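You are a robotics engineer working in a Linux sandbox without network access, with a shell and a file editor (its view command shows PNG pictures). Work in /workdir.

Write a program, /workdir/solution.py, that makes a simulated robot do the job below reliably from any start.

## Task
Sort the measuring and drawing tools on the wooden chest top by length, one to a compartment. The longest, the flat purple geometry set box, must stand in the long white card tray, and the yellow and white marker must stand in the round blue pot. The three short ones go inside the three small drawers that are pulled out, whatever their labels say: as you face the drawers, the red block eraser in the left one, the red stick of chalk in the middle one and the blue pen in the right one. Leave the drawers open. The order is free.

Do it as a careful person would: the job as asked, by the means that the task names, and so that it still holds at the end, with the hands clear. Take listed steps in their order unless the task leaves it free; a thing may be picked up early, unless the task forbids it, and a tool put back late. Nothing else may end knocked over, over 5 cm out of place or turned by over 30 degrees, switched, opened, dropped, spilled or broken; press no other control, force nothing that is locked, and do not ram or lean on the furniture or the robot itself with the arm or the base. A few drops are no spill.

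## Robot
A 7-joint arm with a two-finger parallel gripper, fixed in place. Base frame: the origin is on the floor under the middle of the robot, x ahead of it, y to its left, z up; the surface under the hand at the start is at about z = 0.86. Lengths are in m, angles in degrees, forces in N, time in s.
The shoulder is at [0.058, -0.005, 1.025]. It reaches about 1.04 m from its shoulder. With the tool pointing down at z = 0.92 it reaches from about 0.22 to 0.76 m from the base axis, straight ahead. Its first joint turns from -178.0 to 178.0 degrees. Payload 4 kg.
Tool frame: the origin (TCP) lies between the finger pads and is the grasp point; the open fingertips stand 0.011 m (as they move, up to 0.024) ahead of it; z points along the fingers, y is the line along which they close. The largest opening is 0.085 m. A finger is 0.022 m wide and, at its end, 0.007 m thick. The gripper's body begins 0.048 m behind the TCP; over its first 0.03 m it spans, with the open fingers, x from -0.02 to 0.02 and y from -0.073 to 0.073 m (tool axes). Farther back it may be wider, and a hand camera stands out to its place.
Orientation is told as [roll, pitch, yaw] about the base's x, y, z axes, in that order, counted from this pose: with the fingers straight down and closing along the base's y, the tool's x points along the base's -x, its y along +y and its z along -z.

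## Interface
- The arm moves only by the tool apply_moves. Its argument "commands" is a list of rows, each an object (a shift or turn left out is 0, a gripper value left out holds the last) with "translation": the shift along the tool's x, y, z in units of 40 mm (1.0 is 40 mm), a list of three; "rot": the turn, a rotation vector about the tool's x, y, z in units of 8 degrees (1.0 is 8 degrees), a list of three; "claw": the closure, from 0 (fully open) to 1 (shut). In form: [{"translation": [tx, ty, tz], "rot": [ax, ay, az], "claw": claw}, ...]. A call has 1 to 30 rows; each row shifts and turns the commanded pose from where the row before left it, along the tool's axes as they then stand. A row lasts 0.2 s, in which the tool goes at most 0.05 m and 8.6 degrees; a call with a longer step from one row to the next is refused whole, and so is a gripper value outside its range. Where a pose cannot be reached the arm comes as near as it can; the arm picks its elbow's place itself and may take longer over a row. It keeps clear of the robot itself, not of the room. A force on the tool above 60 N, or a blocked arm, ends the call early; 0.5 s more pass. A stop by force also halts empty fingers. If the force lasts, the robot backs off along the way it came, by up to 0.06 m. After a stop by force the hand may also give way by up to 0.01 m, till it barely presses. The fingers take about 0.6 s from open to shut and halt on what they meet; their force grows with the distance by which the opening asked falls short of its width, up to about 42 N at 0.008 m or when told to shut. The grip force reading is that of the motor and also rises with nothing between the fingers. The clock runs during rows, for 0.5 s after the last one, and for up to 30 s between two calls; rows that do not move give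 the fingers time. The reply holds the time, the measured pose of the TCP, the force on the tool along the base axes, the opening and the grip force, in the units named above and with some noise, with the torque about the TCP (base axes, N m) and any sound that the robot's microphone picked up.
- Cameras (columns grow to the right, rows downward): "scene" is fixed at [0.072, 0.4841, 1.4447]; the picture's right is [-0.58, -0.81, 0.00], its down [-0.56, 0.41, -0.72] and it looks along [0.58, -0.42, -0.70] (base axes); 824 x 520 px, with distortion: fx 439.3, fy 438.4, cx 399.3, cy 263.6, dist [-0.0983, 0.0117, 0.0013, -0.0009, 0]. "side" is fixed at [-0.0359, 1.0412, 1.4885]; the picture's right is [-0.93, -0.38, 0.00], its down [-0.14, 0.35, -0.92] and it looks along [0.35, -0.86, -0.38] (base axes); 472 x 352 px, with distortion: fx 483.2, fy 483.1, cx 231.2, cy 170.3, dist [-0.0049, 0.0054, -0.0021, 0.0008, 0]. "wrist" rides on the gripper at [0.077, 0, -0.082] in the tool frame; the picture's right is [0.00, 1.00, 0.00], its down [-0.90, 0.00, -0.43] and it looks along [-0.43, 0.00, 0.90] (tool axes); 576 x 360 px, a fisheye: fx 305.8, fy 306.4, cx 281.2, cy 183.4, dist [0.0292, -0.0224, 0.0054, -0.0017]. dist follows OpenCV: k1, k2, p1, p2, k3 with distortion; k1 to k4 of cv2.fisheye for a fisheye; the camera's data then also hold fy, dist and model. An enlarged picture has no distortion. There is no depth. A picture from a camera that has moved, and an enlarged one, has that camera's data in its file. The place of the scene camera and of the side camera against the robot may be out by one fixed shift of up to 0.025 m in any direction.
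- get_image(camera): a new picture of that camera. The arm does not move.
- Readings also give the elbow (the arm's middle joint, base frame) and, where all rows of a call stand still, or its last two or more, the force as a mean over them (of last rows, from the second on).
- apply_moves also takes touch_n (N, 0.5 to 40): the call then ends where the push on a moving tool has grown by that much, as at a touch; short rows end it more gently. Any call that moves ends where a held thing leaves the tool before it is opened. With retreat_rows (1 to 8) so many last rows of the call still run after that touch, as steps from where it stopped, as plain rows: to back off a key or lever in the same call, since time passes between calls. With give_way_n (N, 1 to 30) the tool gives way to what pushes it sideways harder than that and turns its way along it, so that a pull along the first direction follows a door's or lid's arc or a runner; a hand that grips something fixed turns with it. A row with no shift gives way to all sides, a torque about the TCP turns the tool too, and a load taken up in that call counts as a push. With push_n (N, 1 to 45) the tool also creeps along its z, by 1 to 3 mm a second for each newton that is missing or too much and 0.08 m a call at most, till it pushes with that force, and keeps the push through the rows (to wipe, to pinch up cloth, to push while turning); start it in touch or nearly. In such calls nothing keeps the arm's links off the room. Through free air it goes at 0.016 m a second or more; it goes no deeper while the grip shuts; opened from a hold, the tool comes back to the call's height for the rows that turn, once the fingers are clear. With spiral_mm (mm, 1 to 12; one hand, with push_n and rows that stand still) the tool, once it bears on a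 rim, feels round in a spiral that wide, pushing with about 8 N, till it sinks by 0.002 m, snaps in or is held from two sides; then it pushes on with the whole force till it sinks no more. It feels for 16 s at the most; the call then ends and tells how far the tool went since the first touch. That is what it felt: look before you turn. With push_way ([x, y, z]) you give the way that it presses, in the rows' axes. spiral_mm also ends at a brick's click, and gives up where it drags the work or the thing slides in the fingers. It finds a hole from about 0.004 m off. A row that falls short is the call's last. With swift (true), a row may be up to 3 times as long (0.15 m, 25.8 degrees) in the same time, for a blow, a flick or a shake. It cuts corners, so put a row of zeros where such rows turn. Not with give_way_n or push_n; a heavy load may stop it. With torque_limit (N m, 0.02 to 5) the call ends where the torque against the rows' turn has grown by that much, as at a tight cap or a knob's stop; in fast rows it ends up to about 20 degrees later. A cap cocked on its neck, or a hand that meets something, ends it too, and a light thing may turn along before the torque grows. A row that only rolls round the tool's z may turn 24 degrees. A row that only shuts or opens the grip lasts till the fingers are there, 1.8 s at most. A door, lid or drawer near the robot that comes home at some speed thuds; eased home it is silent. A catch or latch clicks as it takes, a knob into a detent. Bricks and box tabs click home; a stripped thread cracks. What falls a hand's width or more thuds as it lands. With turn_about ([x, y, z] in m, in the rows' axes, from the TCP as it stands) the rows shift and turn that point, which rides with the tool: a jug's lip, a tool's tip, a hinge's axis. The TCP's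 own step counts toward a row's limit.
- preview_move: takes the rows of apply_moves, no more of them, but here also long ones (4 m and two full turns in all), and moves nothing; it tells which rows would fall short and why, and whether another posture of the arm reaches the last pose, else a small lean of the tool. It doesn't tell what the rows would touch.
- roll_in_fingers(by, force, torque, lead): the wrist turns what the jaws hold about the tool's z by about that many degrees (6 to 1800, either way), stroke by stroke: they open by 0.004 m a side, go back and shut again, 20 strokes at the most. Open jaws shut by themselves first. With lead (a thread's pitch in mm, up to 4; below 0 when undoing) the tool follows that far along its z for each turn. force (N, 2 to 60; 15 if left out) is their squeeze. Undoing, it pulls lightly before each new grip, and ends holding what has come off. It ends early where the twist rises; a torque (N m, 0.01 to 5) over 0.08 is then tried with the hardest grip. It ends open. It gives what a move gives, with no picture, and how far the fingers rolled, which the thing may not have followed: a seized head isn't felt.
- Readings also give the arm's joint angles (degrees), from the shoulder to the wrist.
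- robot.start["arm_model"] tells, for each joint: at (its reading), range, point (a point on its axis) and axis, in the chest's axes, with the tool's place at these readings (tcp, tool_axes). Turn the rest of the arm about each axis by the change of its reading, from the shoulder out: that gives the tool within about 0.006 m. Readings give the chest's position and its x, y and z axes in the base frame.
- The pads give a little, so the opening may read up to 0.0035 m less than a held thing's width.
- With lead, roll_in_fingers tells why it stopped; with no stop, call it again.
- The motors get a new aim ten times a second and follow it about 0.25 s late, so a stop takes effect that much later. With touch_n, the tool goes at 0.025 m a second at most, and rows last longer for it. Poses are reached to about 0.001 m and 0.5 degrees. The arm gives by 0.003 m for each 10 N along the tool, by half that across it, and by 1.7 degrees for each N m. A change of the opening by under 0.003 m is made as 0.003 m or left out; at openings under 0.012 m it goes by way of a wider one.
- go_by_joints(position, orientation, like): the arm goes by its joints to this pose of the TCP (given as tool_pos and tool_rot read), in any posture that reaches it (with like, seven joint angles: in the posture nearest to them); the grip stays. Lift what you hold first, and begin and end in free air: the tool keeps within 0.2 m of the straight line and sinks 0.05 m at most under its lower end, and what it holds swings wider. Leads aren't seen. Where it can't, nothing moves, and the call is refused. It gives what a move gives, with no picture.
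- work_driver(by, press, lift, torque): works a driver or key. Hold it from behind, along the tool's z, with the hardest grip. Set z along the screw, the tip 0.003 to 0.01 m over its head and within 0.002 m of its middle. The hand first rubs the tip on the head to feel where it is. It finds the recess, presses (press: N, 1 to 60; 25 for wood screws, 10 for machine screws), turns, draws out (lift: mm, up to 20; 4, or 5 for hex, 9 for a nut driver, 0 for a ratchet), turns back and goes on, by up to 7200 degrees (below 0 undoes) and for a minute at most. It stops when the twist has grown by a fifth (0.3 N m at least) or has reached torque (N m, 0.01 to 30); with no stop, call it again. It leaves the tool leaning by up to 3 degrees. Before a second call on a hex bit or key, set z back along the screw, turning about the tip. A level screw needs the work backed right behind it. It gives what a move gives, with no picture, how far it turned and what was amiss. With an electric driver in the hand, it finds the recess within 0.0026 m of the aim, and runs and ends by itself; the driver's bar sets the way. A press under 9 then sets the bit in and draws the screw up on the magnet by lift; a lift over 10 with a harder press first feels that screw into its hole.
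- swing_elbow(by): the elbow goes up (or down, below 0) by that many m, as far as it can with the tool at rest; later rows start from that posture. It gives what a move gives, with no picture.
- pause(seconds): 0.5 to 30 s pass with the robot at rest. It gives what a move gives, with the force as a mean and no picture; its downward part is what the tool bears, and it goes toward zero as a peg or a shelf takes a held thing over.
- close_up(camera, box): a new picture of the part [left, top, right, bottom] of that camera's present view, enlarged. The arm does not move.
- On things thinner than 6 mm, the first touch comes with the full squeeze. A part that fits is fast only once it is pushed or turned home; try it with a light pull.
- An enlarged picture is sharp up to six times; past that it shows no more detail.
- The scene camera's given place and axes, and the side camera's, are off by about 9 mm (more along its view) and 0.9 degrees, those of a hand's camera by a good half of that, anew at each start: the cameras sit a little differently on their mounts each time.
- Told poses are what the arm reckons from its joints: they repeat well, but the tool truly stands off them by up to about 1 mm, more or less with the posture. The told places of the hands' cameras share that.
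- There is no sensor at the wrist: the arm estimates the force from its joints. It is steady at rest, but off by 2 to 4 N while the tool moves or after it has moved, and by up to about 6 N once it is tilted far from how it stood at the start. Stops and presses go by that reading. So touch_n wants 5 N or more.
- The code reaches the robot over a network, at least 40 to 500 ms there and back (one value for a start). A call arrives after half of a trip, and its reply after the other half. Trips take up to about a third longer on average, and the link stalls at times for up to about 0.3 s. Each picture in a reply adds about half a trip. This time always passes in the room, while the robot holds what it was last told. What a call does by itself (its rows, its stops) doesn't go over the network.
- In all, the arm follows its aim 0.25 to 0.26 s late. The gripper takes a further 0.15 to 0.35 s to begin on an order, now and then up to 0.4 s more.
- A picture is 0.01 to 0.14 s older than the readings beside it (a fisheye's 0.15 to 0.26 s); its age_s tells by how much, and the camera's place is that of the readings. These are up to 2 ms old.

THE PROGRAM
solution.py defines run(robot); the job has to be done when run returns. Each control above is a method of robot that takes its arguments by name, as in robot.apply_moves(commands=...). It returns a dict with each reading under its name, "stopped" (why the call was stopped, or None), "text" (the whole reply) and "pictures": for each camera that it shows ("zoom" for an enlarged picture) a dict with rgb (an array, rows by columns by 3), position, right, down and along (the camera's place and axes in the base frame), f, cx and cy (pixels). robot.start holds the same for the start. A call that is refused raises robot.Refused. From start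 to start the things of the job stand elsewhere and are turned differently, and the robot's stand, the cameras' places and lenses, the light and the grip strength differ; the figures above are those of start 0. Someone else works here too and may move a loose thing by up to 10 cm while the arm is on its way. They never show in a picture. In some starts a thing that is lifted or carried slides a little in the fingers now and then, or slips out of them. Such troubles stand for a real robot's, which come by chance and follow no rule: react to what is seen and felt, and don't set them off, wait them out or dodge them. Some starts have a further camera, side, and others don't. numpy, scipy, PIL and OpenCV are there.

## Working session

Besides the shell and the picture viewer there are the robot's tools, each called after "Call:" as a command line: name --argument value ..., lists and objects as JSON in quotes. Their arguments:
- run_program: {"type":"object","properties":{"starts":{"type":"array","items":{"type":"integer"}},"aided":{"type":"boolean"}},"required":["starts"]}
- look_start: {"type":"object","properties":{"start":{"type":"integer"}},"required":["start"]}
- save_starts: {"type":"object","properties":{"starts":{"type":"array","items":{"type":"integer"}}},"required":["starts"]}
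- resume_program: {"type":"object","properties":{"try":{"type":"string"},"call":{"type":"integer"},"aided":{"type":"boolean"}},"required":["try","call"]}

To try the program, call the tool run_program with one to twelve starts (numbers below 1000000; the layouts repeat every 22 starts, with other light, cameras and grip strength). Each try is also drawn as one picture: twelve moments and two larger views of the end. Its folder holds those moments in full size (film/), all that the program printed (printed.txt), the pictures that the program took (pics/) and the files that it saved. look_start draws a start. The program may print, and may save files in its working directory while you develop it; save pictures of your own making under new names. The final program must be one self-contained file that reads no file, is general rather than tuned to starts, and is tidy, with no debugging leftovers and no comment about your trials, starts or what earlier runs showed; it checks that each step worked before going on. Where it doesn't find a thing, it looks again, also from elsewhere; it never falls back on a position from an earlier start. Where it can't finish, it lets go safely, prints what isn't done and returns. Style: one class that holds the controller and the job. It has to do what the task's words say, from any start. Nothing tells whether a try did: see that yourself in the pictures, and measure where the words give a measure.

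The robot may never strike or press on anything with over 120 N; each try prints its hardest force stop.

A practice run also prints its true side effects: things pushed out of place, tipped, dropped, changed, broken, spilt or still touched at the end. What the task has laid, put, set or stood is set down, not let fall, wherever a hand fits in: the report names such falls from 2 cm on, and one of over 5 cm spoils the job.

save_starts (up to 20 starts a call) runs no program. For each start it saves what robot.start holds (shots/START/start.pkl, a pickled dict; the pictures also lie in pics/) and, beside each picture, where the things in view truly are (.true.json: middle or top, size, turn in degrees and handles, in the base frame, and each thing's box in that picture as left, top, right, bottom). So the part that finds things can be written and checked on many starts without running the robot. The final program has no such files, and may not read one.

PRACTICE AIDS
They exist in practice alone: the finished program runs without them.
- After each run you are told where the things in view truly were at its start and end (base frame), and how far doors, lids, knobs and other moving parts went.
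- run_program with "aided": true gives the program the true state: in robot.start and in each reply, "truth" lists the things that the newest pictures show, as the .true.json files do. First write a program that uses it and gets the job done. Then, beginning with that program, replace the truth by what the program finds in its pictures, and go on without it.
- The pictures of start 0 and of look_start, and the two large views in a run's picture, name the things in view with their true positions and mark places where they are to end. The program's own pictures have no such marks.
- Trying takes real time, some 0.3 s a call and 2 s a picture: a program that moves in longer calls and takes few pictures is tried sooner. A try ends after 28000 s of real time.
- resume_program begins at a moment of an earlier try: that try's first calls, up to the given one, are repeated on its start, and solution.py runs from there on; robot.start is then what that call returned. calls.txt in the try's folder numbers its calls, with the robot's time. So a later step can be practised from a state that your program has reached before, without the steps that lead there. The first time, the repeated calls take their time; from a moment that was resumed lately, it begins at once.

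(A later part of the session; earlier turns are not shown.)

```bash
cd /workdir; ls; ls src dev runs; cat src/a_head.py
```

```text
dev
pics
runs
shots
solution.py
src
start0
viz
dev:
ba.py
cam.py
col.py
common.py
corr0.npy
corr0b.npy
load.py
meas.py
meas2.py
mont.py

runs:
003_start0
004_start0
005_start0
006_start0
007_start0
007_start1
007_start10
007_start16
007_start17
007_start4
008_start0

src:
a_head.py
b_vision.py
c_arm.py
d_look.py
devtail.py
t1.py
t2.py
t3.py
t4.py
"""Sorts five measuring and drawing tools into a tray, a pot and three open drawers.

Poses are 4 x 4 matrices in the base frame; lengths are in m and angles in degrees.
A thing's frame lies at its middle, with x along its length and z up as it rests.
The chest's frame lies on its top, at the foot of the drawer wall and in the middle
of the three open drawers: x points into the wall, y to the left and z up.
"""
import itertools
from types import SimpleNamespace

import cv2
import numpy as np
from scipy import ndimage
from scipy.optimize import least_squares, minimize
from scipy.spatial.transform import Rotation

BOX, MARKER, PEN, CHALK, ERASER = "geometry set", "marker", "pen", "chalk", "eraser"
TRAY, POT, REEL = "tray", "pot", "thread reel"
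SIZE = {BOX: np.array([0.2, 0.11, 0.025]), MARKER: np.array([0.15, 0.013, 0.012]),
        PEN: np.array([0.14, 0.009, 0.009]), CHALK: np.array([0.07, 0.01, 0.01]),
        ERASER: np.array([0.04, 0.022, 0.011]), TRAY: np.array([0.2, 0.11, 0.07]),
        POT: np.array([0.08, 0.08, 0.1]), REEL: np.array([0.028, 0.028, 0.036])}
COLOUR = {BOX: "purple", MARKER: "yellow", PEN: "blue", CHALK: "red", ERASER: "red",
          TRAY: "grey", POT: "blue", REEL: "green"}
THIN = (ERASER, CHALK, PEN, MARKER)
DRAWER_OF = {ERASER: 1, CHALK: 0, PEN: -1}  # columns to the left of the middle drawer
HOLDER_OF = {BOX: TRAY, MARKER: POT}
HOLDER_FLOOR, HOLDER_WALL = 0.004, 0.005

# The furniture, in the chest's frame.
TOP_HEIGHT, FRONT_EDGE, TOP_HALF_LENGTH = 0.86, -0.352, 0.75
COLUMN, ROW, FIRST_SHELF = 0.125, 0.075, 0.0025
DRAWER_FRONT, DRAWER_BACK, DRAWER_WIDTH = -0.12, 0.043, 0.1
DRAWER_FLOOR, DRAWER_RIM, DRAWER_PLATE = 0.01, 0.074, 0.007
HANDLE_REACH = 0.019

# The robot.
MAX_OPENING, PAD_HALF_WIDTH = 0.085, 0.011
ROW_SHIFT, ROW_TURN = 0.04, 8.0
MAST = (-0.055, 0.18)
CAMERA_PLACE, CAMERA_PITCH = (0.077, 0.0, -0.082), -25.5
DOWN = np.diag([-1.0, 1.0, -1.0, 1.0])

CORNERS = np.array(list(itertools.product((-0.5, 0.5), repeat=3)))
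inverse = np.linalg.inv
norm = np.linalg.norm


# ---------------------------------------------------------------- geometry

def shift(x=0.0, y=0.0, z=0.0):
    pose = np.eye(4)
    pose[:3, 3] = x, y, z
    return pose


def turn(axes, angles):
    pose = np.eye(4)
    pose[:3, :3] = Rotation.from_euler(axes, angles, degrees=True).as_matrix()
    return pose


def transform(pose, points):
    return np.asarray(points, float) @ pose[:3, :3].T + pose[:3, 3]


def heading(vector):
    return np.degrees(np.arctan2(vector[1], vector[0]))


def difference(a, b):
    """The shift and the rotation vector from pose a to pose b, along a's axes."""
    step = inverse(a) @ b
    return step[:3, 3], Rotation.from_matrix(step[:3, :3]).as_rotvec(degrees=True)


def subdivide(poses, length, angle):
    """The path through the poses, in steps of at most that length and angle."""
    path = [poses[0]]
    for a, b in zip(poses, poses[1:]):
        offset, rotation = difference(a, b)
        count = int(np.ceil(max(norm(offset) / length, norm(rotation) / angle, 1e-6)))
        for part in np.arange(1, count + 1) / count:
            step = shift(*(offset * part))
            step[:3, :3] = Rotation.from_rotvec(rotation * part, degrees=True).as_matrix()
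            path.append(a @ step)
    return path


def lowest(name, pose):
    return transform(pose, CORNERS * SIZE[name])[:, 2].min()


def solid(pose, size, radius=0.0, wall=None):
    """A cuboid; radius rounds its upright edges and wall makes a tube of it."""
    return SimpleNamespace(into=inverse(pose), half=np.asarray(size) / 2, radius=radius, wall=wall)


def slab(frame, xs, ys, zs, wall=None):
    spans = np.array([xs, ys, zs])
    return solid(frame @ shift(*spans.mean(1)), spans[:, 1] - spans[:, 0], wall=wall)


def outside(a, b):
    """The signed distance from the overlap of two shapes that cross at right angles."""
    return np.hypot(np.maximum(a, 0), np.maximum(b, 0)) + np.minimum(np.maximum(a, b), 0)


def clearance(centres, radii, solids):
    """The least gap between each set of balls and the solids."""
    least = np.full(centres.shape[:-2], np.inf)
    for body in solids:
        gap = np.abs(transform(body.into, centres)) - body.half
        flat = outside(gap[..., 0] + body.radius, gap[..., 1] + body.radius) - body.radius
        if body.wall:
            flat = np.abs(flat + body.wall / 2) - body.wall / 2
        least = np.minimum(least, (outside(flat, gap[..., 2]) - radii).min(-1))
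    return least


def carry_balls(poses, balls):
    poses = np.asarray(poses)
    return balls[:, :3] @ poses[:, :3, :3].transpose(0, 2, 1) + poses[:, None, :3, 3]


def tip_reach(opening):
    """How far the fingertips stand ahead of the TCP."""
    return np.sqrt(0.057 ** 2 - (opening / 2 - 0.0063) ** 2) - 0.033


def hand_balls(opening):
    """Balls (x, y, z, radius) that fill the hand and its cameras, in the tool frame."""
    pad, tip = opening / 2, tip_reach(opening)
    swing = np.radians(39 - 46 * opening / MAX_OPENING)
    knuckle = (0.031 + 0.03 * np.cos(swing), -0.0855 + 0.03 * np.sin(swing))
    outer, inner = (pad + 0.023, tip - 0.054), (pad + 0.008, tip - 0.045)
    links = [((0.0075, pad + 0.0035, tip - 0.0035, 0.0035), (0.005, pad + 0.007, tip - 0.036, 0.007), 6),
             ((0.006, *inner, 0.008), (0.006, *outer, 0.009), 3),
             ((0.007, *outer, 0.009), (0.007, *knuckle, 0.009), 4),
             ((0.012, *inner, 0.008), (0.012, 0.013, -0.075, 0.008), 5),
             ((0.0, 0.008, -0.068, 0.02), (0.0, 0.024, -0.068, 0.02), 2),
             ((0.012, 0.018, -0.09, 0.022), (0.012, 0.018, -0.09, 0.022), 1)]
    quarter = np.vstack([np.linspace(*link) for link in links])
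    body = [(0, 0, z, 0.041) for z in (-0.115, -0.145, -0.18, -0.215, -0.25)]
    plug = [(-0.049, y, z, 0.013) for y in (-0.01, 0.01) for z in (-0.099, -0.113, -0.127)]
    camera = [(0.083, y, -0.1, 0.021) for y in (-0.012, 0.012)] + [(0.055, 0, -0.12, 0.018)]
    module = [(0.06, y, -0.152, 0.021) for y in (-0.033, 0, 0.033)]
    mirrored = [quarter * (x, y, 1, 1) for x in (-1, 1) for y in (-1, 1)]
    return np.unique(np.vstack(mirrored + [body, plug, camera, module]), axis=0)


def thing_balls(name, pose):
    size = SIZE[name]
    radius = size[2] / 2
    grids = [np.linspace(radius - side / 2, side / 2 - radius, round(side / size[2])) for side in size]
    balls = [(*point, radius) for point in transform(pose, list(itertools.product(*grids)))]
    if name in (BOX, ERASER):
        balls += [(*point, 0.0) for point in transform(pose, CORNERS * size)]
    return np.array(balls)
```

```bash
cd /workdir; cat src/b_vision.py
```

```text
# ---------------------------------------------------------------- pictures

def hue_saturation_value(rgb):
    smooth = cv2.GaussianBlur(rgb.astype(np.float32) / 255, (0, 0), 0.8)
    return cv2.split(cv2.cvtColor(smooth, cv2.COLOR_RGB2HSV))


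def white_balance(rgb):
    """The gains that give the wood in the picture its usual colour."""
    hue, saturation, value = hue_saturation_value(rgb)
    wood = (np.abs(hue - 32) < 10) & (np.abs(saturation - 0.5) < 0.16) & (value > 0.15)
    if wood.sum() < 2000:
        return np.ones(3)
    return np.array([105, 80, 52]) / np.median(rgb[wood], axis=0)


def colour_masks(rgb):
    hue, saturation, value = hue_saturation_value(rgb)
    bands = {"red": (338, 374, 0.52), "wood": (17, 42, 0.3), "yellow": (40, 66, 0.62),
             "green": (80, 165, 0.38), "blue": (195, 238, 0.25), "navy": (195, 228, 0.25),
             "purple": (248, 325, 0.11)}
    masks = {colour: ((hue - low) % 360 < high - low) & (saturation > least) & (saturation * value > 0.03)
             for colour, (low, high, least) in bands.items()}
    masks["wood"] &= ~masks["yellow"]
    masks["grey"] = (saturation <= 0.3) & (value > 0.05) & ~masks["purple"]
    return masks


def make_view(picture, gains):
    """The picture without distortion, as colour masks, with its camera's pose and lens."""
    height, width = picture["rgb"].shape[:2]
    focal, distortion = picture["f"], np.array(picture.get("dist", np.zeros(5)), float)
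    lens = np.array([[focal, 0, picture["cx"]], [0, picture.get("fy", focal), picture["cy"]], [0, 0, 1]])
    fisheye = picture.get("model") == "fisheye"
    size = (int(width * 1.5), int(height * 1.55)) if fisheye else (width, height)
    ideal = np.array([[focal, 0, size[0] / 2], [0, focal, size[1] / 2], [0, 0, 1]])
    maps = (cv2.fisheye if fisheye else cv2).initUndistortRectifyMap(
        lens, distortion, np.eye(3), ideal, size, cv2.CV_32FC1)
    rgb = cv2.remap(picture["rgb"], *maps, cv2.INTER_LINEAR, borderMode=cv2.BORDER_REPLICATE) * gains
    valid = (maps[0] > 0) & (maps[0] < width - 1) & (maps[1] > 0) & (maps[1] < height - 1)
    told = shift(*picture["position"])
    told[:3, :3] = np.column_stack([picture["right"], picture["down"], picture["along"]])
    masks = {colour: mask & valid for colour, mask in colour_masks(rgb).items()}
    return SimpleNamespace(told=told, pose=told, focal=focal, centre=ideal[:2, 2], rgb=rgb,
                           masks=masks, valid=valid, sums={})


def project(view, points):
    local = (points - view.pose[:3, 3]) @ view.pose[:3, :3]
    return view.centre + view.focal * local[..., :2] / np.maximum(local[..., 2:], 0.005)


def sample(view, image, points):
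    """The image's values where the points appear; 0 outside it."""
    pixels = project(view, points)
    return ndimage.map_coordinates(image, [pixels[..., 1], pixels[..., 0]], order=0)


def on_plane(view, pixels, frame, axis, level):
    """Where the pixels' rays meet the plane at that level of the frame's axis, in that frame."""
    camera = inverse(frame) @ view.pose
    rays = ((pixels - view.centre) / view.focal) @ camera[:3, :2].T + camera[:3, 2]
    reach = (level - camera[axis, 3]) / (rays[..., axis] + 1e-9)
    return camera[:3, 3] + rays * np.where(reach > 0, reach, 1e3)[..., None]


def pixels_of(mask, most=None):
    pixels = np.argwhere(mask)[:, ::-1].astype(float)
    return pixels[::len(pixels) // most + 1] if most else pixels


def nudged(pose, change):
    """The pose after a shift and a turn (a rotation vector) along its own axes."""
    step = shift(*change[:3])
    step[:3, :3] = Rotation.from_rotvec(change[3:], degrees=True).as_matrix()
    return pose @ step


def share(mask, size):
    """The mask's share of the square round each pixel."""
    return cv2.blur(mask.astype(np.float32), (size, size))


def frame_pixels(view, most):
    """Pixels of the thin blue lines between the grey fronts of the small drawers."""
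    masks = view.masks
    return pixels_of(masks["navy"] & (share(masks["grey"], 21) > 0.4) & (share(masks["wood"], 21) < 0.03), most)


def rough_wall(views):
    """A frame at the foot of the wall on which the blue lines form the drawers' grid."""
    yaws, distances = np.arange(-100, 101, 1.0), np.arange(0.42, 0.95, 0.006)
    scores = np.zeros((len(yaws), len(distances)))
    for view in views:
        pixels = frame_pixels(view, 500)
        for row, yaw in enumerate(yaws):
            points = on_plane(view, pixels, shift(z=TOP_HEIGHT) @ turn("z", yaw), 0, distances[:, None])
            y, z = points[..., 1].astype(np.float32), points[..., 2].astype(np.float32)
            on_wall = (np.abs(y) < 1) & (z > 0) & (z < 0.7)
            for phase in (y / COLUMN, z / ROW):
                waves = [np.hypot(*[(wave(2 * np.pi * rate * phase) * on_wall).sum(1) for wave in (np.cos, np.sin)])
                         for rate in (1, 2, 0.5, 1.5)]
                scores[row] += waves[0] + waves[1] - waves[2] - waves[3]
    row, column = np.unravel_index(scores.argmax(), scores.shape)
    return turn("z", yaws[row]) @ shift(distances[column], 0, TOP_HEIGHT)


def outline(view, points):
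    """The corners of the points' convex outline in the view."""
    pixels = np.clip(project(view, points), -1e4, 1e4)
    return cv2.convexHull(pixels.astype(np.float32))[:, 0]


def off_grid(values, pitch):
    return (values + pitch / 2) % pitch - pitch / 2


def fit_wall(views, wall):
    """The wall's frame, at the middle of a column, and the hand camera's mounting error."""
    pixels = [frame_pixels(view, 2500) for view in views]
    spread = np.array([0.03, 0.1, 3, 0.004, 0.004, 0.004, 0.5, 0.5, 0.5])

    def unpack(values):
        values = values * spread
        return wall @ shift(*values[:2]) @ turn("z", values[2]), nudged(np.eye(4), values[3:])

    def misses(values):
        frame, mounting = unpack(values)
        result = []
        for view, found in zip(views, pixels):
            view.pose = view.told @ mounting
            _, y, z = on_plane(view, found, frame, 0, DRAWER_PLATE / 2).T
            across, up = off_grid(y - COLUMN / 2, COLUMN), off_grid(z - FIRST_SHELF, ROW)
            result.append(np.where(np.abs(across) < np.abs(up), across, up))
        return np.concatenate(result)

    for index, view in enumerate(views):
        points = transform(wall, on_plane(view, pixels[index], wall, 0, 0))
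        pixels[index] = pixels[index][norm(points - view.pose[:3, 3], axis=1) < 0.55]
    guesses = [np.r_[x, y, yaw, np.zeros(6)] / spread for x in np.arange(-0.015, 0.016, 0.005)
               for y in np.arange(-COLUMN / 2, COLUMN / 2, 0.005) for yaw in (-1.5, 0, 1.5)]
    values = min(guesses, key=lambda guess: np.minimum(np.abs(misses(guess)), 0.015).mean())
    for scale in (0.012, 0.008):
        values = least_squares(lambda v: np.r_[misses(v), np.tile(v, 100) * 0.002], values,
                               loss="arctan", f_scale=scale).x
    fits = np.mean(np.abs(misses(values)) < 0.005) > 0.75
    return unpack(values) if fits else None


def open_drawers(views, wall):
    """The chest's frame, from the three neighbouring fronts that stand out over the wood."""
    columns = np.arange(-5, 6) * COLUMN

    def wood_share(xs, ys, z):
        points = np.array([[(x, column + y, z) for x in xs for y in ys] for column in columns])
        points = transform(wall, points)
        wood = sum(sample(view, view.masks["wood"] & view.valid, points).sum(1) for view in views)
        seen = sum(sample(view, view.valid, points).sum(1) for view in views)
        return (wood + 1) / (seen + 2)

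    beside_handle = (-0.045, -0.03, 0.03, 0.045)
    fronts = (wood_share((DRAWER_FRONT - 0.012, DRAWER_FRONT - 0.02), beside_handle, 0.005)
              - wood_share((DRAWER_FRONT + 0.006, DRAWER_FRONT + 0.012), beside_handle, 0.005))
    bodies = 1 - wood_share((-0.09, -0.06, -0.03), (-0.04, 0, 0.04), DRAWER_FLOOR)
    scores = np.convolve(fronts + bodies / 2, np.ones(3) / 3, "same")
    return wall @ shift(y=columns[scores.argmax()]) if scores.max() > 0.9 else None


def hull_points(name, length=None):
    """Points whose convex hull is the thing's shape, in its own frame."""
    size = SIZE[name] if length is None else np.r_[length, SIZE[name][1:]]
    if name in (BOX, TRAY, ERASER):
        return CORNERS * size
    angles = np.linspace(0, 2 * np.pi, 16, endpoint=False)
    drum = np.array([(np.cos(angle), np.sin(angle), end) for angle in angles for end in (-1, 1)]) / 2
    return (drum if name in (POT, REEL) else drum[:, ::-1]) * size


def own_mask(name, view):
    """The pixels that could belong to the thing."""
    masks = view.masks
    if name not in masks:
        own = masks[COLOUR[name]]
        if name in (PEN, MARKER):
            broad = cv2.morphologyEx((~masks["wood"]).astype(np.uint8), cv2.MORPH_OPEN, np.ones((33, 33)))
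            own = ndimage.binary_propagation(own, mask=own | (~masks["wood"] & ~masks["red"] & (broad == 0)))
        elif name in (BOX, POT):
            own = ndimage.binary_fill_holes(ndimage.binary_opening(own, iterations=2))
        masks[name] = own
    return masks[name]


def running_sum(image):
    """Sums along the rows, from which sum_inside reads."""
    return np.pad(cv2.GaussianBlur(image.astype(np.float32), (0, 0), 1.0), 1).cumsum(1)


def sum_inside(polygon, sums):
    """The sum of an image over a convex polygon, given its running sum."""
    top, bottom = np.clip([polygon[:, 1].min(), polygon[:, 1].max()], -1, len(sums))
    count = int(bottom - top) + 1
    rows = (top + (np.arange(count) + 0.5) * (bottom - top) / count)[:, None]
    (x0, y0), (x1, y1) = polygon.T, np.roll(polygon, 1, axis=0).T
    crossings = x0 + (rows - y0) * (x1 - x0) / (y1 - y0 + 1e-9)
    crossed = (rows - y0) * (rows - y1) < 0
    left = np.where(crossed, crossings, 1e4).min(1)
    right = np.maximum(left, np.where(crossed, crossings, -1e4).max(1))
    ends = ndimage.map_coordinates(sums, [np.tile(rows[:, 0], 2) + 1, np.r_[left, right] + 0.5],
                                   order=1, mode="nearest")
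    return (ends[count:] - ends[:count]).sum() * (bottom - top) / count


def support(name, view, points):
    """How much of the outline is filled by the thing's colour, less what speaks against it."""
    if name not in view.sums:
        against = np.where(view.masks["wood"], 1.0, 0.0 if name == TRAY else 0.4) * view.valid
        view.sums[name] = running_sum(np.where(own_mask(name, view), 1.0, -against))
    return sum_inside(outline(view, points), view.sums[name])


def stencil(view, points, grow=0):
    """The mask of the points' outline, grown by that many pixels."""
    image = np.zeros(view.valid.shape, np.uint8)
    polygon = outline(view, points).round().astype(np.int32)
    cv2.fillConvexPoly(image, polygon, 1)
    if grow:
        cv2.polylines(image, [polygon], True, int(grow > 0), 2 * abs(grow) - 1)
    return image > 0


def likeness(name, view, points):
    """Near 1 where the thing's colour fills the whole outline and ends with it."""
    inner = stencil(view, points, -1)
    ring = stencil(view, points, 7) & ~stencil(view, points, 3)
    own = own_mask(name, view)
    if inner.sum() < 20:
        return 0.0
    in_view = min(1.0, stencil(view, points).sum() / cv2.contourArea(outline(view, points)))
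    return own[inner].mean() * in_view - own[ring].sum() / max(ring.sum(), 1)


def fit_pose(name, views, posed, steps, shape=None, stiffness=0.0):
    """The best-supported pose among posed(values); steps is the scale of the values."""
    shape = hull_points(name) if shape is None else shape
    values = np.zeros(len(steps))

    def cost(values):
        points = transform(posed(values * steps), shape)
        return stiffness * values @ values - sum(support(name, view, points) for view in views)

    for size in (1.0, -0.5):
        simplex = values + np.vstack([np.zeros(len(steps)), size * np.eye(len(steps))])
        values = minimize(cost, values, method="Nelder-Mead",
                          options={"initial_simplex": simplex, "xatol": 0.02, "fatol": 0.5}).x
    return posed(values * steps)


def fit_level(name, views, pose):
    """Fits a pose by shifting and turning it on the level."""
    def posed(values):
        return shift(*pose[:3, 3]) @ shift(*values[:2]) @ turn("z", values[2]) @ shift(*-pose[:3, 3]) @ pose
    return fit_pose(name, views, posed, np.array([0.006, 0.006, 6]))


def blobs(mask, least):
    """The pixels of the mask's biggest patches."""
    _, labels, stats, _ = cv2.connectedComponentsWithStats(mask.astype(np.uint8))
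    order = 1 + np.argsort(-stats[1:, cv2.CC_STAT_AREA])[:8]
    return [pixels_of(labels == index, 1500) for index in order if stats[index, cv2.CC_STAT_AREA] >= least]


def is_absent(name, view, pose):
    """Whether the view shows bare wood where the thing should be."""
    inner = stencil(view, transform(pose, hull_points(name)), -2) & view.valid
    bare = (view.masks["wood"] & inner).sum()
    return bare > max(80, inner.sum() * (0.6 if name in THIN or name == REEL else 0.07))
```

```bash
cd /workdir; cat src/c_arm.py; cat src/d_look.py
```

```text
class Sorter:
    """The controller and the job. A step that fails raises RuntimeError and is tried anew."""

    def __init__(self, robot):
        self.robot = robot
        self.random = np.random.default_rng(0)
        model = robot.start["arm_model"]
        mount = shift(*robot.start["chest position"])
        mount[:3, :3] = np.array(robot.start["chest axes"]).T
        self.model_joints = np.array(model["at"])
        self.limits = np.array(model["range"]).T
        self.pivots = transform(mount, model["point"])
        self.axes = np.array(model["axis"]) @ mount[:3, :3].T
        self.axes /= norm(self.axes, axis=1, keepdims=True)
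        self.read(robot.start)
        self.model_tool = self.aim = self.tool
        self.mounting = np.eye(4)  # the hand camera's true pose against its told one
        self.gains = white_balance(robot.start["pictures"]["wrist"]["rgb"])
        self.chest = None  # the chest's frame
        self.things = {}  # the pose in which each thing was last seen
        self.bystanders = []  # solids that are no part of the job
        self.held = None  # the name of the thing in the hand,
        self.in_hand = None  # and its pose in the tool frame

    # ------------------------------------------------------------ controls

    def read(self, reply):
        self.tool = shift(*reply["tool_pos"]) @ turn("xyz", reply["tool_rot"]) @ DOWN
        self.joints = np.array(reply["joint angles"])
        self.opening = min(reply["gripper_width"], MAX_OPENING)
        self.force = np.array(reply["ft_force"])
        return reply["stopped"]

    def send(self, rows, **options):
        """Runs the rows and tells why they were stopped, if they were."""
        for first in range(0, len(rows), 30):
            stopped = self.read(self.robot.apply_moves(commands=rows[first:first + 30], **options))
            if stopped:
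                self.aim = self.tool
                return stopped
        return None

    def rows_through(self, poses, step):
        path = subdivide([self.aim, *poses], step, min(6.0, 400 * step))
        steps = [difference(a, b) for a, b in zip(path, path[1:])]
        self.aim = poses[-1]
        return [{"translation": (offset / ROW_SHIFT).tolist(), "rot": (rotation / ROW_TURN).tolist()}
                for offset, rotation in steps]

    def glide(self, *poses, step=0.02, **options):
        """Goes through the poses in straight lines; it must get to the last one."""
        stopped = self.send(self.rows_through(poses, step), **options)
        self.check_grip()
        offset, rotation = difference(self.tool, poses[-1])
        if stopped or norm(offset) > 0.008 or norm(rotation) > 4:
            self.aim = self.tool
            raise RuntimeError(f"a move fell short ({stopped or 'out of reach'})")

    def feel(self, pose, force=7.0, step=0.0015):
        """Creeps toward the pose and tells whether it touched something."""
        stopped = self.send(self.rows_through([pose], step), touch_n=force)
        self.check_grip()
        return bool(stopped)

    def set_opening(self, opening):
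        self.send([{"claw": float(np.clip(1 - opening / MAX_OPENING, 0, 1))}])

    def settle(self):
        self.read(self.robot.pause(seconds=0.5))

    def grips(self, name):
        width = SIZE[name][2 if name == BOX else 1]
        return width - 0.006 < self.opening < width + 0.004

    def check_grip(self):
        if self.held and self.opening < 0.003:
            name, self.held = self.held, None
            self.things[name] = self.tool @ self.in_hand
            self.things[name][2, 3] = 0.0
            raise RuntimeError(f"the {name} slipped out of the fingers")

    # ------------------------------------------------------------ the arm's model

    def forward(self, joints):
        """The tool's poses, and the joints' pivots and axes, for rows of joint angles."""
        count = len(joints)
        pose = np.tile(np.eye(4), (count, 1, 1))
        pivots, axes = np.empty((2, count, 7, 3))
        for index, (pivot, axis) in enumerate(zip(self.pivots, self.axes)):
            pivots[:, index] = pose[:, :3, :3] @ pivot + pose[:, :3, 3]
            axes[:, index] = pose[:, :3, :3] @ axis
            angle = np.radians(joints[:, index] - self.model_joints[index])[:, None, None]
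            cross = np.array([[0, -axis[2], axis[1]], [axis[2], 0, -axis[0]], [-axis[1], axis[0], 0]])
            step = np.tile(np.eye(4), (count, 1, 1))
            step[:, :3, :3] += np.sin(angle) * cross + (1 - np.cos(angle)) * (cross @ cross)
            step[:, :3, 3] = pivot - step[:, :3, :3] @ pivot
            pose = pose @ step
        return pose @ self.model_tool, pivots, axes

    def solve(self, joints, pose, rounds):
        """Moves each row of joint angles toward the pose and tells which ones got there."""
        for _ in range(rounds):
            tools, pivots, axes = self.forward(joints)
            twist = Rotation.from_matrix(pose[:3, :3] @ tools[:, :3, :3].transpose(0, 2, 1))
            error = np.hstack([pose[:3, 3] - tools[:, :3, 3], 0.3 * twist.as_rotvec()])
            miss = norm(error, axis=1)
            if miss.max() < 0.0005:
                break
            columns = np.concatenate([np.cross(axes, tools[:, None, :3, 3] - pivots), 0.3 * axes], 2)
            normal = columns.transpose(0, 2, 1) @ columns + 0.0004 * np.eye(6)
            step = np.degrees(columns @ np.linalg.solve(normal, error[..., None]))[..., 0]
            step /= np.maximum(1, np.abs(step).max(1, keepdims=True) / 30)
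            joints = np.clip(joints + step, self.limits[0] + 3, self.limits[1] - 3)
        return joints, miss < 0.001

    def strain(self, joints):
        """Grows near the joints' ends, with a stretched or low elbow and with a straight wrist."""
        room = np.minimum(joints - self.limits[0], self.limits[1] - joints)
        room = np.column_stack([room, np.abs(joints[:, 5]), joints[:, 3] - 10])
        low_elbow = np.maximum(0, self.pivots[1, 2] + 0.25 - self.forward(joints)[1][:, 3, 2])
        return 3 * (np.maximum(0, 1 - room / 22) ** 2).sum(1) + 5 * low_elbow

    # ------------------------------------------------------------ what is in the way

    def floors(self):
        """The surfaces on which things rest."""
        floors = [slab(self.chest, (FRONT_EDGE, 0.3), (-1.0, 1.0), (-0.9, 0)),
                  slab(self.chest, (DRAWER_FRONT, DRAWER_BACK), (-1.5 * COLUMN, 1.5 * COLUMN),
                       (0, DRAWER_FLOOR))]
        return floors

    def walls(self, without=()):
        """All that stands up from the floors."""
        chest, across = self.chest, (-1.0, 1.0)
        walls = [slab(chest, (-HANDLE_REACH, 0.3), across, (ROW + 0.02, 0.75)),
                 slab(chest, (0, 0.3), across, (ROW - 0.002, 0.75)),
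                 slab(chest, (-HANDLE_REACH, 0.3), (1.5 * COLUMN, 1.0), (0, 0.75)),
                 slab(chest, (-HANDLE_REACH, 0.3), (-1.0, -1.5 * COLUMN), (0, 0.75)),
                 slab(chest, (FRONT_EDGE - 0.03, 0.3), across, (-0.9, -0.1)),
                 slab(chest, (-0.62, 0.3), (-1.0, -0.78), (-0.9, 1.5))]
        for column in DRAWER_OF.values():
            drawer, side = chest @ shift(y=column * COLUMN), DRAWER_WIDTH / 2 + 0.005
            walls += [slab(drawer, (DRAWER_FRONT + 0.002, DRAWER_BACK + 0.005), (-side, side),
                           (0, DRAWER_RIM - 0.005), wall=0.005),
                      slab(drawer, (DRAWER_FRONT - HANDLE_REACH, DRAWER_FRONT), (-0.018, 0.018),
                           (0.02, 0.037))]
        walls.append(slab(chest, (DRAWER_FRONT, DRAWER_FRONT + DRAWER_PLATE),
                          (-1.5 * COLUMN, 1.5 * COLUMN), (0, DRAWER_RIM)))
        for name, pose in self.things.items():
            if name != self.held and name not in without:
                walls.append(solid(pose, SIZE[name], SIZE[POT][0] / 2 if name == POT else 0.0,
                                   HOLDER_WALL if name in (POT, TRAY) else None))
        return walls + self.bystanders

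    def load(self):
        """The balls of the hand as it is now, with what it holds."""
        balls = hand_balls(self.opening)
        return np.vstack([balls, thing_balls(self.held, self.in_hand)]) if self.held else balls

    def hand_room(self, poses, balls, without=()):
        """The least gap to the walls along the poses; below 0 where a floor is in the way."""
        centres = carry_balls(subdivide(poses, 0.012, 4), balls)
        if clearance(centres, balls[:, 3], self.floors()).min() < -0.002:
            return -1.0
        return clearance(centres, balls[:, 3], self.walls(without)).min()

    def arm_room(self, joints, balls=None):
        """The least gap of the arm (and of these balls in its hand) for rows of joint angles."""
        tools, pivots, _ = self.forward(joints)
        shoulder, elbow, wrist = pivots[:, 1], pivots[:, 3], pivots[:, 5]
        upper = np.linspace(shoulder, elbow, 8, axis=1)
        lower = np.linspace(elbow, wrist, 7, axis=1)[:, 1:]
        solids = self.floors() + self.walls() + [solid(shift(*MAST, 1.2), (0.16, 0.16, 1.6), 0.08)]
        stand = [solid(shift(*self.pivots[0, :2], 0.87), (0.11, 0.11, 0.42), 0.055),
                 solid(shift(0.03, 0.03, 0.375), (0.3, 0.42, 0.75))]
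        room = np.minimum(clearance(upper[:, 2:], 0.06, solids), clearance(lower, 0.058, solids + stand))
        if balls is not None:
            room = np.minimum(room, clearance(carry_balls(tools, balls), balls[:, 3], solids))
        else:
            balls = hand_balls(MAX_OPENING)
        balls = balls[balls[:, 3] > 0.01]
        centres = carry_balls(tools, balls)
        own = norm(centres[:, :, None] - upper[:, None], axis=3).min(2) - balls[:, 3] - 0.07
        return np.minimum.reduce([room, own.min(1), clearance(centres, balls[:, 3] + 0.01, stand)])

    # ------------------------------------------------------------ planning

    def posture_for(self, poses, near=None):
        """The best joint angles from which the tool can follow the poses, and their cost."""
        near = self.joints if near is None else near
        seeds = self.random.uniform((-100, 0, -110, 30, -170, -100, -170),
                                    (100, 80, 110, 130, 170, 110, 170), (48, 7))
        seeds[:, 0] += heading(transform(poses[0], (0, 0, -0.3)))
        seeds[:8] = near + self.random.normal(0, 20, (8, 7))
        seeds[0] = near
        joints, reached = self.solve(np.clip(seeds, *self.limits), poses[0], 30)
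        tracks = joints[reached][:, None]
        for pose in subdivide(poses, 0.04, 12)[1:]:
            if len(tracks):
                joints, reached = self.solve(tracks[:, -1], pose, 6)
                reached &= np.abs(joints - tracks[:, -1]).max(1) < 30
                tracks = np.concatenate([tracks, joints[:, None]], 1)[reached]
        if not len(tracks):
            return None, np.inf
        rows = tracks.reshape(-1, 7)
        room = self.arm_room(rows).reshape(len(tracks), -1).min(1)
        cost = self.strain(rows).reshape(len(tracks), -1).max(1) + 25 * np.maximum(0, 0.04 - room)
        cost += norm((tracks[:, 0] - near) * (1, 1, 1, 1, 0.8, 0.8, 0.4), axis=1) / 150
        cost[room < 0.004] = np.inf
        return tracks[cost.argmin(), 0], cost.min()

    def choose(self, plans, what, tries=40):
        """The cheapest plan whose poses the arm can follow; it gains the joint angles to start in."""
        best, least = None, np.inf
        for count, plan in enumerate(sorted(plans, key=lambda plan: plan.cost)):
            if plan.cost >= least or count >= (tries if best else 5 * tries):
                break
            plan.joints, cost = self.posture_for(plan.poses)
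            if plan.cost + cost < least and getattr(plan, "later", None):
                cost += min(self.posture_for([pose], plan.joints)[1] for pose in plan.later)
            if plan.cost + cost < least:
                best, least = plan, plan.cost + cost
        if best is None:
            raise RuntimeError(f"there is no clear way to {what}")
        return best

    def route_to(self, goal):
        """A short and clear list of postures that leads to the goal; loads stay over the chest."""
        balls, start = self.load(), self.joints
        margin = min(0.02, self.arm_room(np.array([start, goal]), balls).min() - 0.004)

        def fill(route, step):
            return np.vstack([np.linspace(a, b, int(np.abs(b - a).max() / step) + 2)
                              for a, b in zip(route, route[1:])])

        def cost(route):
            joints = fill(route, 10)
            tools = self.forward(joints)[0]
            places = (tools @ self.in_hand if self.held else tools)[:, :3, 3]
            total = norm(np.diff(places, axis=0), axis=1).sum() + 0.1 * len(route)
            total += np.abs(np.diff(route, axis=0)).max(1).sum() / 300
            if self.held:
                x, _, z = transform(inverse(self.chest), places).T
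                total += 20 * np.maximum(0, FRONT_EDGE + 0.07 - x).mean() + 6 * np.maximum(0, z - 0.2).mean()
            return total

        routes = [np.array([start, goal])]
        for spread in (8, 15, 25, 40, 60, 60):
            parts = np.sort(self.random.uniform(0, 1, (150, 2, 1)), axis=1)
            vias = start + parts * (goal - start) + self.random.normal(0, spread, (150, 1, 7))
            vias += self.random.normal(0, spread / 2, vias.shape)
            vias = np.clip(vias, self.limits[0] + 6, self.limits[1] - 6)
            free = self.arm_room(vias.reshape(-1, 7), balls).reshape(-1, 2) > margin + 0.01
            routes += [np.array([start, via, goal]) for via in vias[free]]
            routes += [np.array([start, *pair, goal]) for pair in vias[free.all(1)]]
            for route in sorted(routes, key=cost)[:120]:
                if all(self.arm_room(fill(route, step), balls).min() > margin for step in (12, 1.5)):
                    return route
            routes = []
        raise RuntimeError("there is no clear route for the arm")

    def swing(self, goal, pose=None):
        """Goes straight to the joint angles, in legs that keep the tool near a straight line."""
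        tools = self.forward(np.linspace(self.joints, goal, 15))[0]
        places = tools[:, :3, 3]
        bulge = norm(places - np.linspace(places[0], places[-1], 15), axis=1).max()
        if bulge > 0.13 or places[:, 2].min() < places[[0, -1], 2].min() - 0.03:
            self.swing((self.joints + goal) / 2)
            self.swing(goal, pose)
            return
        self.aim = tools[-1] if pose is None else pose
        angles = Rotation.from_matrix((self.aim @ DOWN)[:3, :3]).as_euler("xyz", degrees=True)
        try:
            stopped = self.read(self.robot.go_by_joints(
                position=self.aim[:3, 3].tolist(), orientation=angles.tolist(), like=goal.tolist()))
        except self.robot.Refused as refusal:
            stopped = str(refusal)
        if stopped:
            self.aim = self.tool
        self.check_grip()
        if stopped:
            raise RuntimeError(f"the arm was stopped ({stopped})")

    def travel(self, plan):
        """Brings the tool to the first pose of the plan."""
        for via in self.route_to(plan.joints)[1:-1]:
            self.swing(via)
        self.swing(plan.joints, plan.poses[0])

    # ------------------------------------------------------------ looking

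    def look(self):
        """A view from the hand camera; the fingers and what they hold are no valid part of it."""
        self.settle()
        self.check_grip()
        view = make_view(self.robot.get_image(camera="wrist")["pictures"]["wrist"], self.gains)
        view.pose = view.told @ self.mounting
        view.tool = self.tool
        for ball in hand_balls(self.opening):
            if ball[2] > -0.08:
                view.valid &= ~stencil(view, transform(self.tool, ball[:3] + CORNERS * (2 * ball[3] + 0.002)))
        return view

    def look_at(self, point, distance=0.36, yaws=(0, -40, 40, -80, 80, 140, -140), tilts=(0, 15, 30)):
        """Looks at the point from one of these sides of the chest; the earlier ones are preferred."""
        camera = shift(*CAMERA_PLACE) @ turn("y", CAMERA_PITCH)
        centre = self.chest @ shift(*transform(inverse(self.chest), point))
        plans = []
        for (rank, yaw), tilt, farther in itertools.product(enumerate(yaws), tilts, (0, 0.06)):
            pose = (centre @ turn("ZY", (yaw, -tilt)) @ shift(z=distance + farther)
                    @ turn("z", 180) @ DOWN @ inverse(camera))
            if self.hand_room([pose], self.load()) > 0.025:
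                cost = 0.15 * rank + abs(tilt - tilts[0]) / 30 + 10 * farther
                plans.append(SimpleNamespace(poses=[pose], cost=cost))
        self.travel(self.choose(plans, "look there", tries=6))
        return self.look()

    def on_top(self, points):
        """Whether points in the chest's frame lie over its free top or an open drawer."""
        x, y = points[..., 0], np.abs(points[..., 1])
        back = np.where((y < 1.5 * COLUMN) & (points[..., 2] < DRAWER_RIM - 0.02), DRAWER_BACK, -0.005)
        return (x > FRONT_EDGE - 0.01) & (x < back) & (y < TOP_HALF_LENGTH)

    def mark_tray(self, view):
        """The tray is the grey that stands over the chest's top and is no drawer."""
        grey = view.masks["grey"] & view.valid
        x, y, _ = on_plane(view, pixels_of(grey), self.chest, 2, 0).T
        grey[grey] = (x > FRONT_EDGE + 0.005) & (x < -0.012) & (np.abs(y) < TOP_HALF_LENGTH - 0.01)
        drawers = CORNERS * (-DRAWER_FRONT + 0.01, 3 * COLUMN, DRAWER_RIM) + (DRAWER_FRONT / 2, 0, DRAWER_RIM / 2)
        grey &= ~stencil(view, transform(self.chest, drawers), 2)
        view.masks[TRAY] = ndimage.binary_opening(ndimage.binary_closing(grey, iterations=3), iterations=4)

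    def resting_guesses(self, name, view):
        """Poses in which the thing could rest where the view shows its colour."""
        size = SIZE[name]
        if name == TRAY:
            self.mark_tray(view)
        for pixels in blobs(own_mask(name, view), 1500 if name in (BOX, TRAY, POT) else 80):
            for stance in (np.eye(4), turn("y", -90), turn("x", 90))[:3 if name == BOX else 1]:
                height = -lowest(name, stance)
                points = on_plane(view, pixels, self.chest, 2, height)
                x, y, _ = points.mean(0)
                if name in THIN and x > DRAWER_FRONT and abs(y) < 1.5 * COLUMN:
                    points = on_plane(view, pixels, self.chest, 2, height + DRAWER_FLOOR)
                middle = self.chest @ shift(*points.mean(0))
                if not self.on_top(points.mean(0)):
                    continue
                if name in THIN:
                    along = heading(np.linalg.eigh(np.cov(points[:, :2].T))[1][:, 1])
                    poses = [middle @ turn("z", along) @ shift(x) for x in np.linspace(-0.4, 0.4, 9) * size[0]]
                elif name in (BOX, TRAY):
                    offsets = np.linspace(-0.05, 0.05, 5 if name == TRAY else 3)
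                    poses = [middle @ shift(x, y) @ turn("z", yaw) @ stance
                             for x in offsets for y in offsets for yaw in range(0, 180, 15)]
                else:
                    poses = [middle]
                shape = hull_points(name)
                yield max(poses, key=lambda pose: support(name, view, transform(pose, shape)))

    def resting_pose(self, name, views):
        """The pose of the thing if the views show it lying or standing level, else None."""
        shape, guesses = hull_points(name), []
        for view in views:
            for pose in self.resting_guesses(name, view):
                if likeness(name, view, transform(pose, shape)) > 0.15:
                    pose = fit_level(name, [view], pose)
                    guesses.append((likeness(name, view, transform(pose, shape)), pose))
        least = 0.35 if name == TRAY else 0.55
        for score, pose in sorted(guesses, key=lambda guess: -guess[0]):
            if score > least:
                good = [view for view in views if likeness(name, view, transform(pose, shape)) > least]
                pose = fit_level(name, good, pose)
                if not any(is_absent(name, view, pose) for view in views):
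                    return pose
        return None
```

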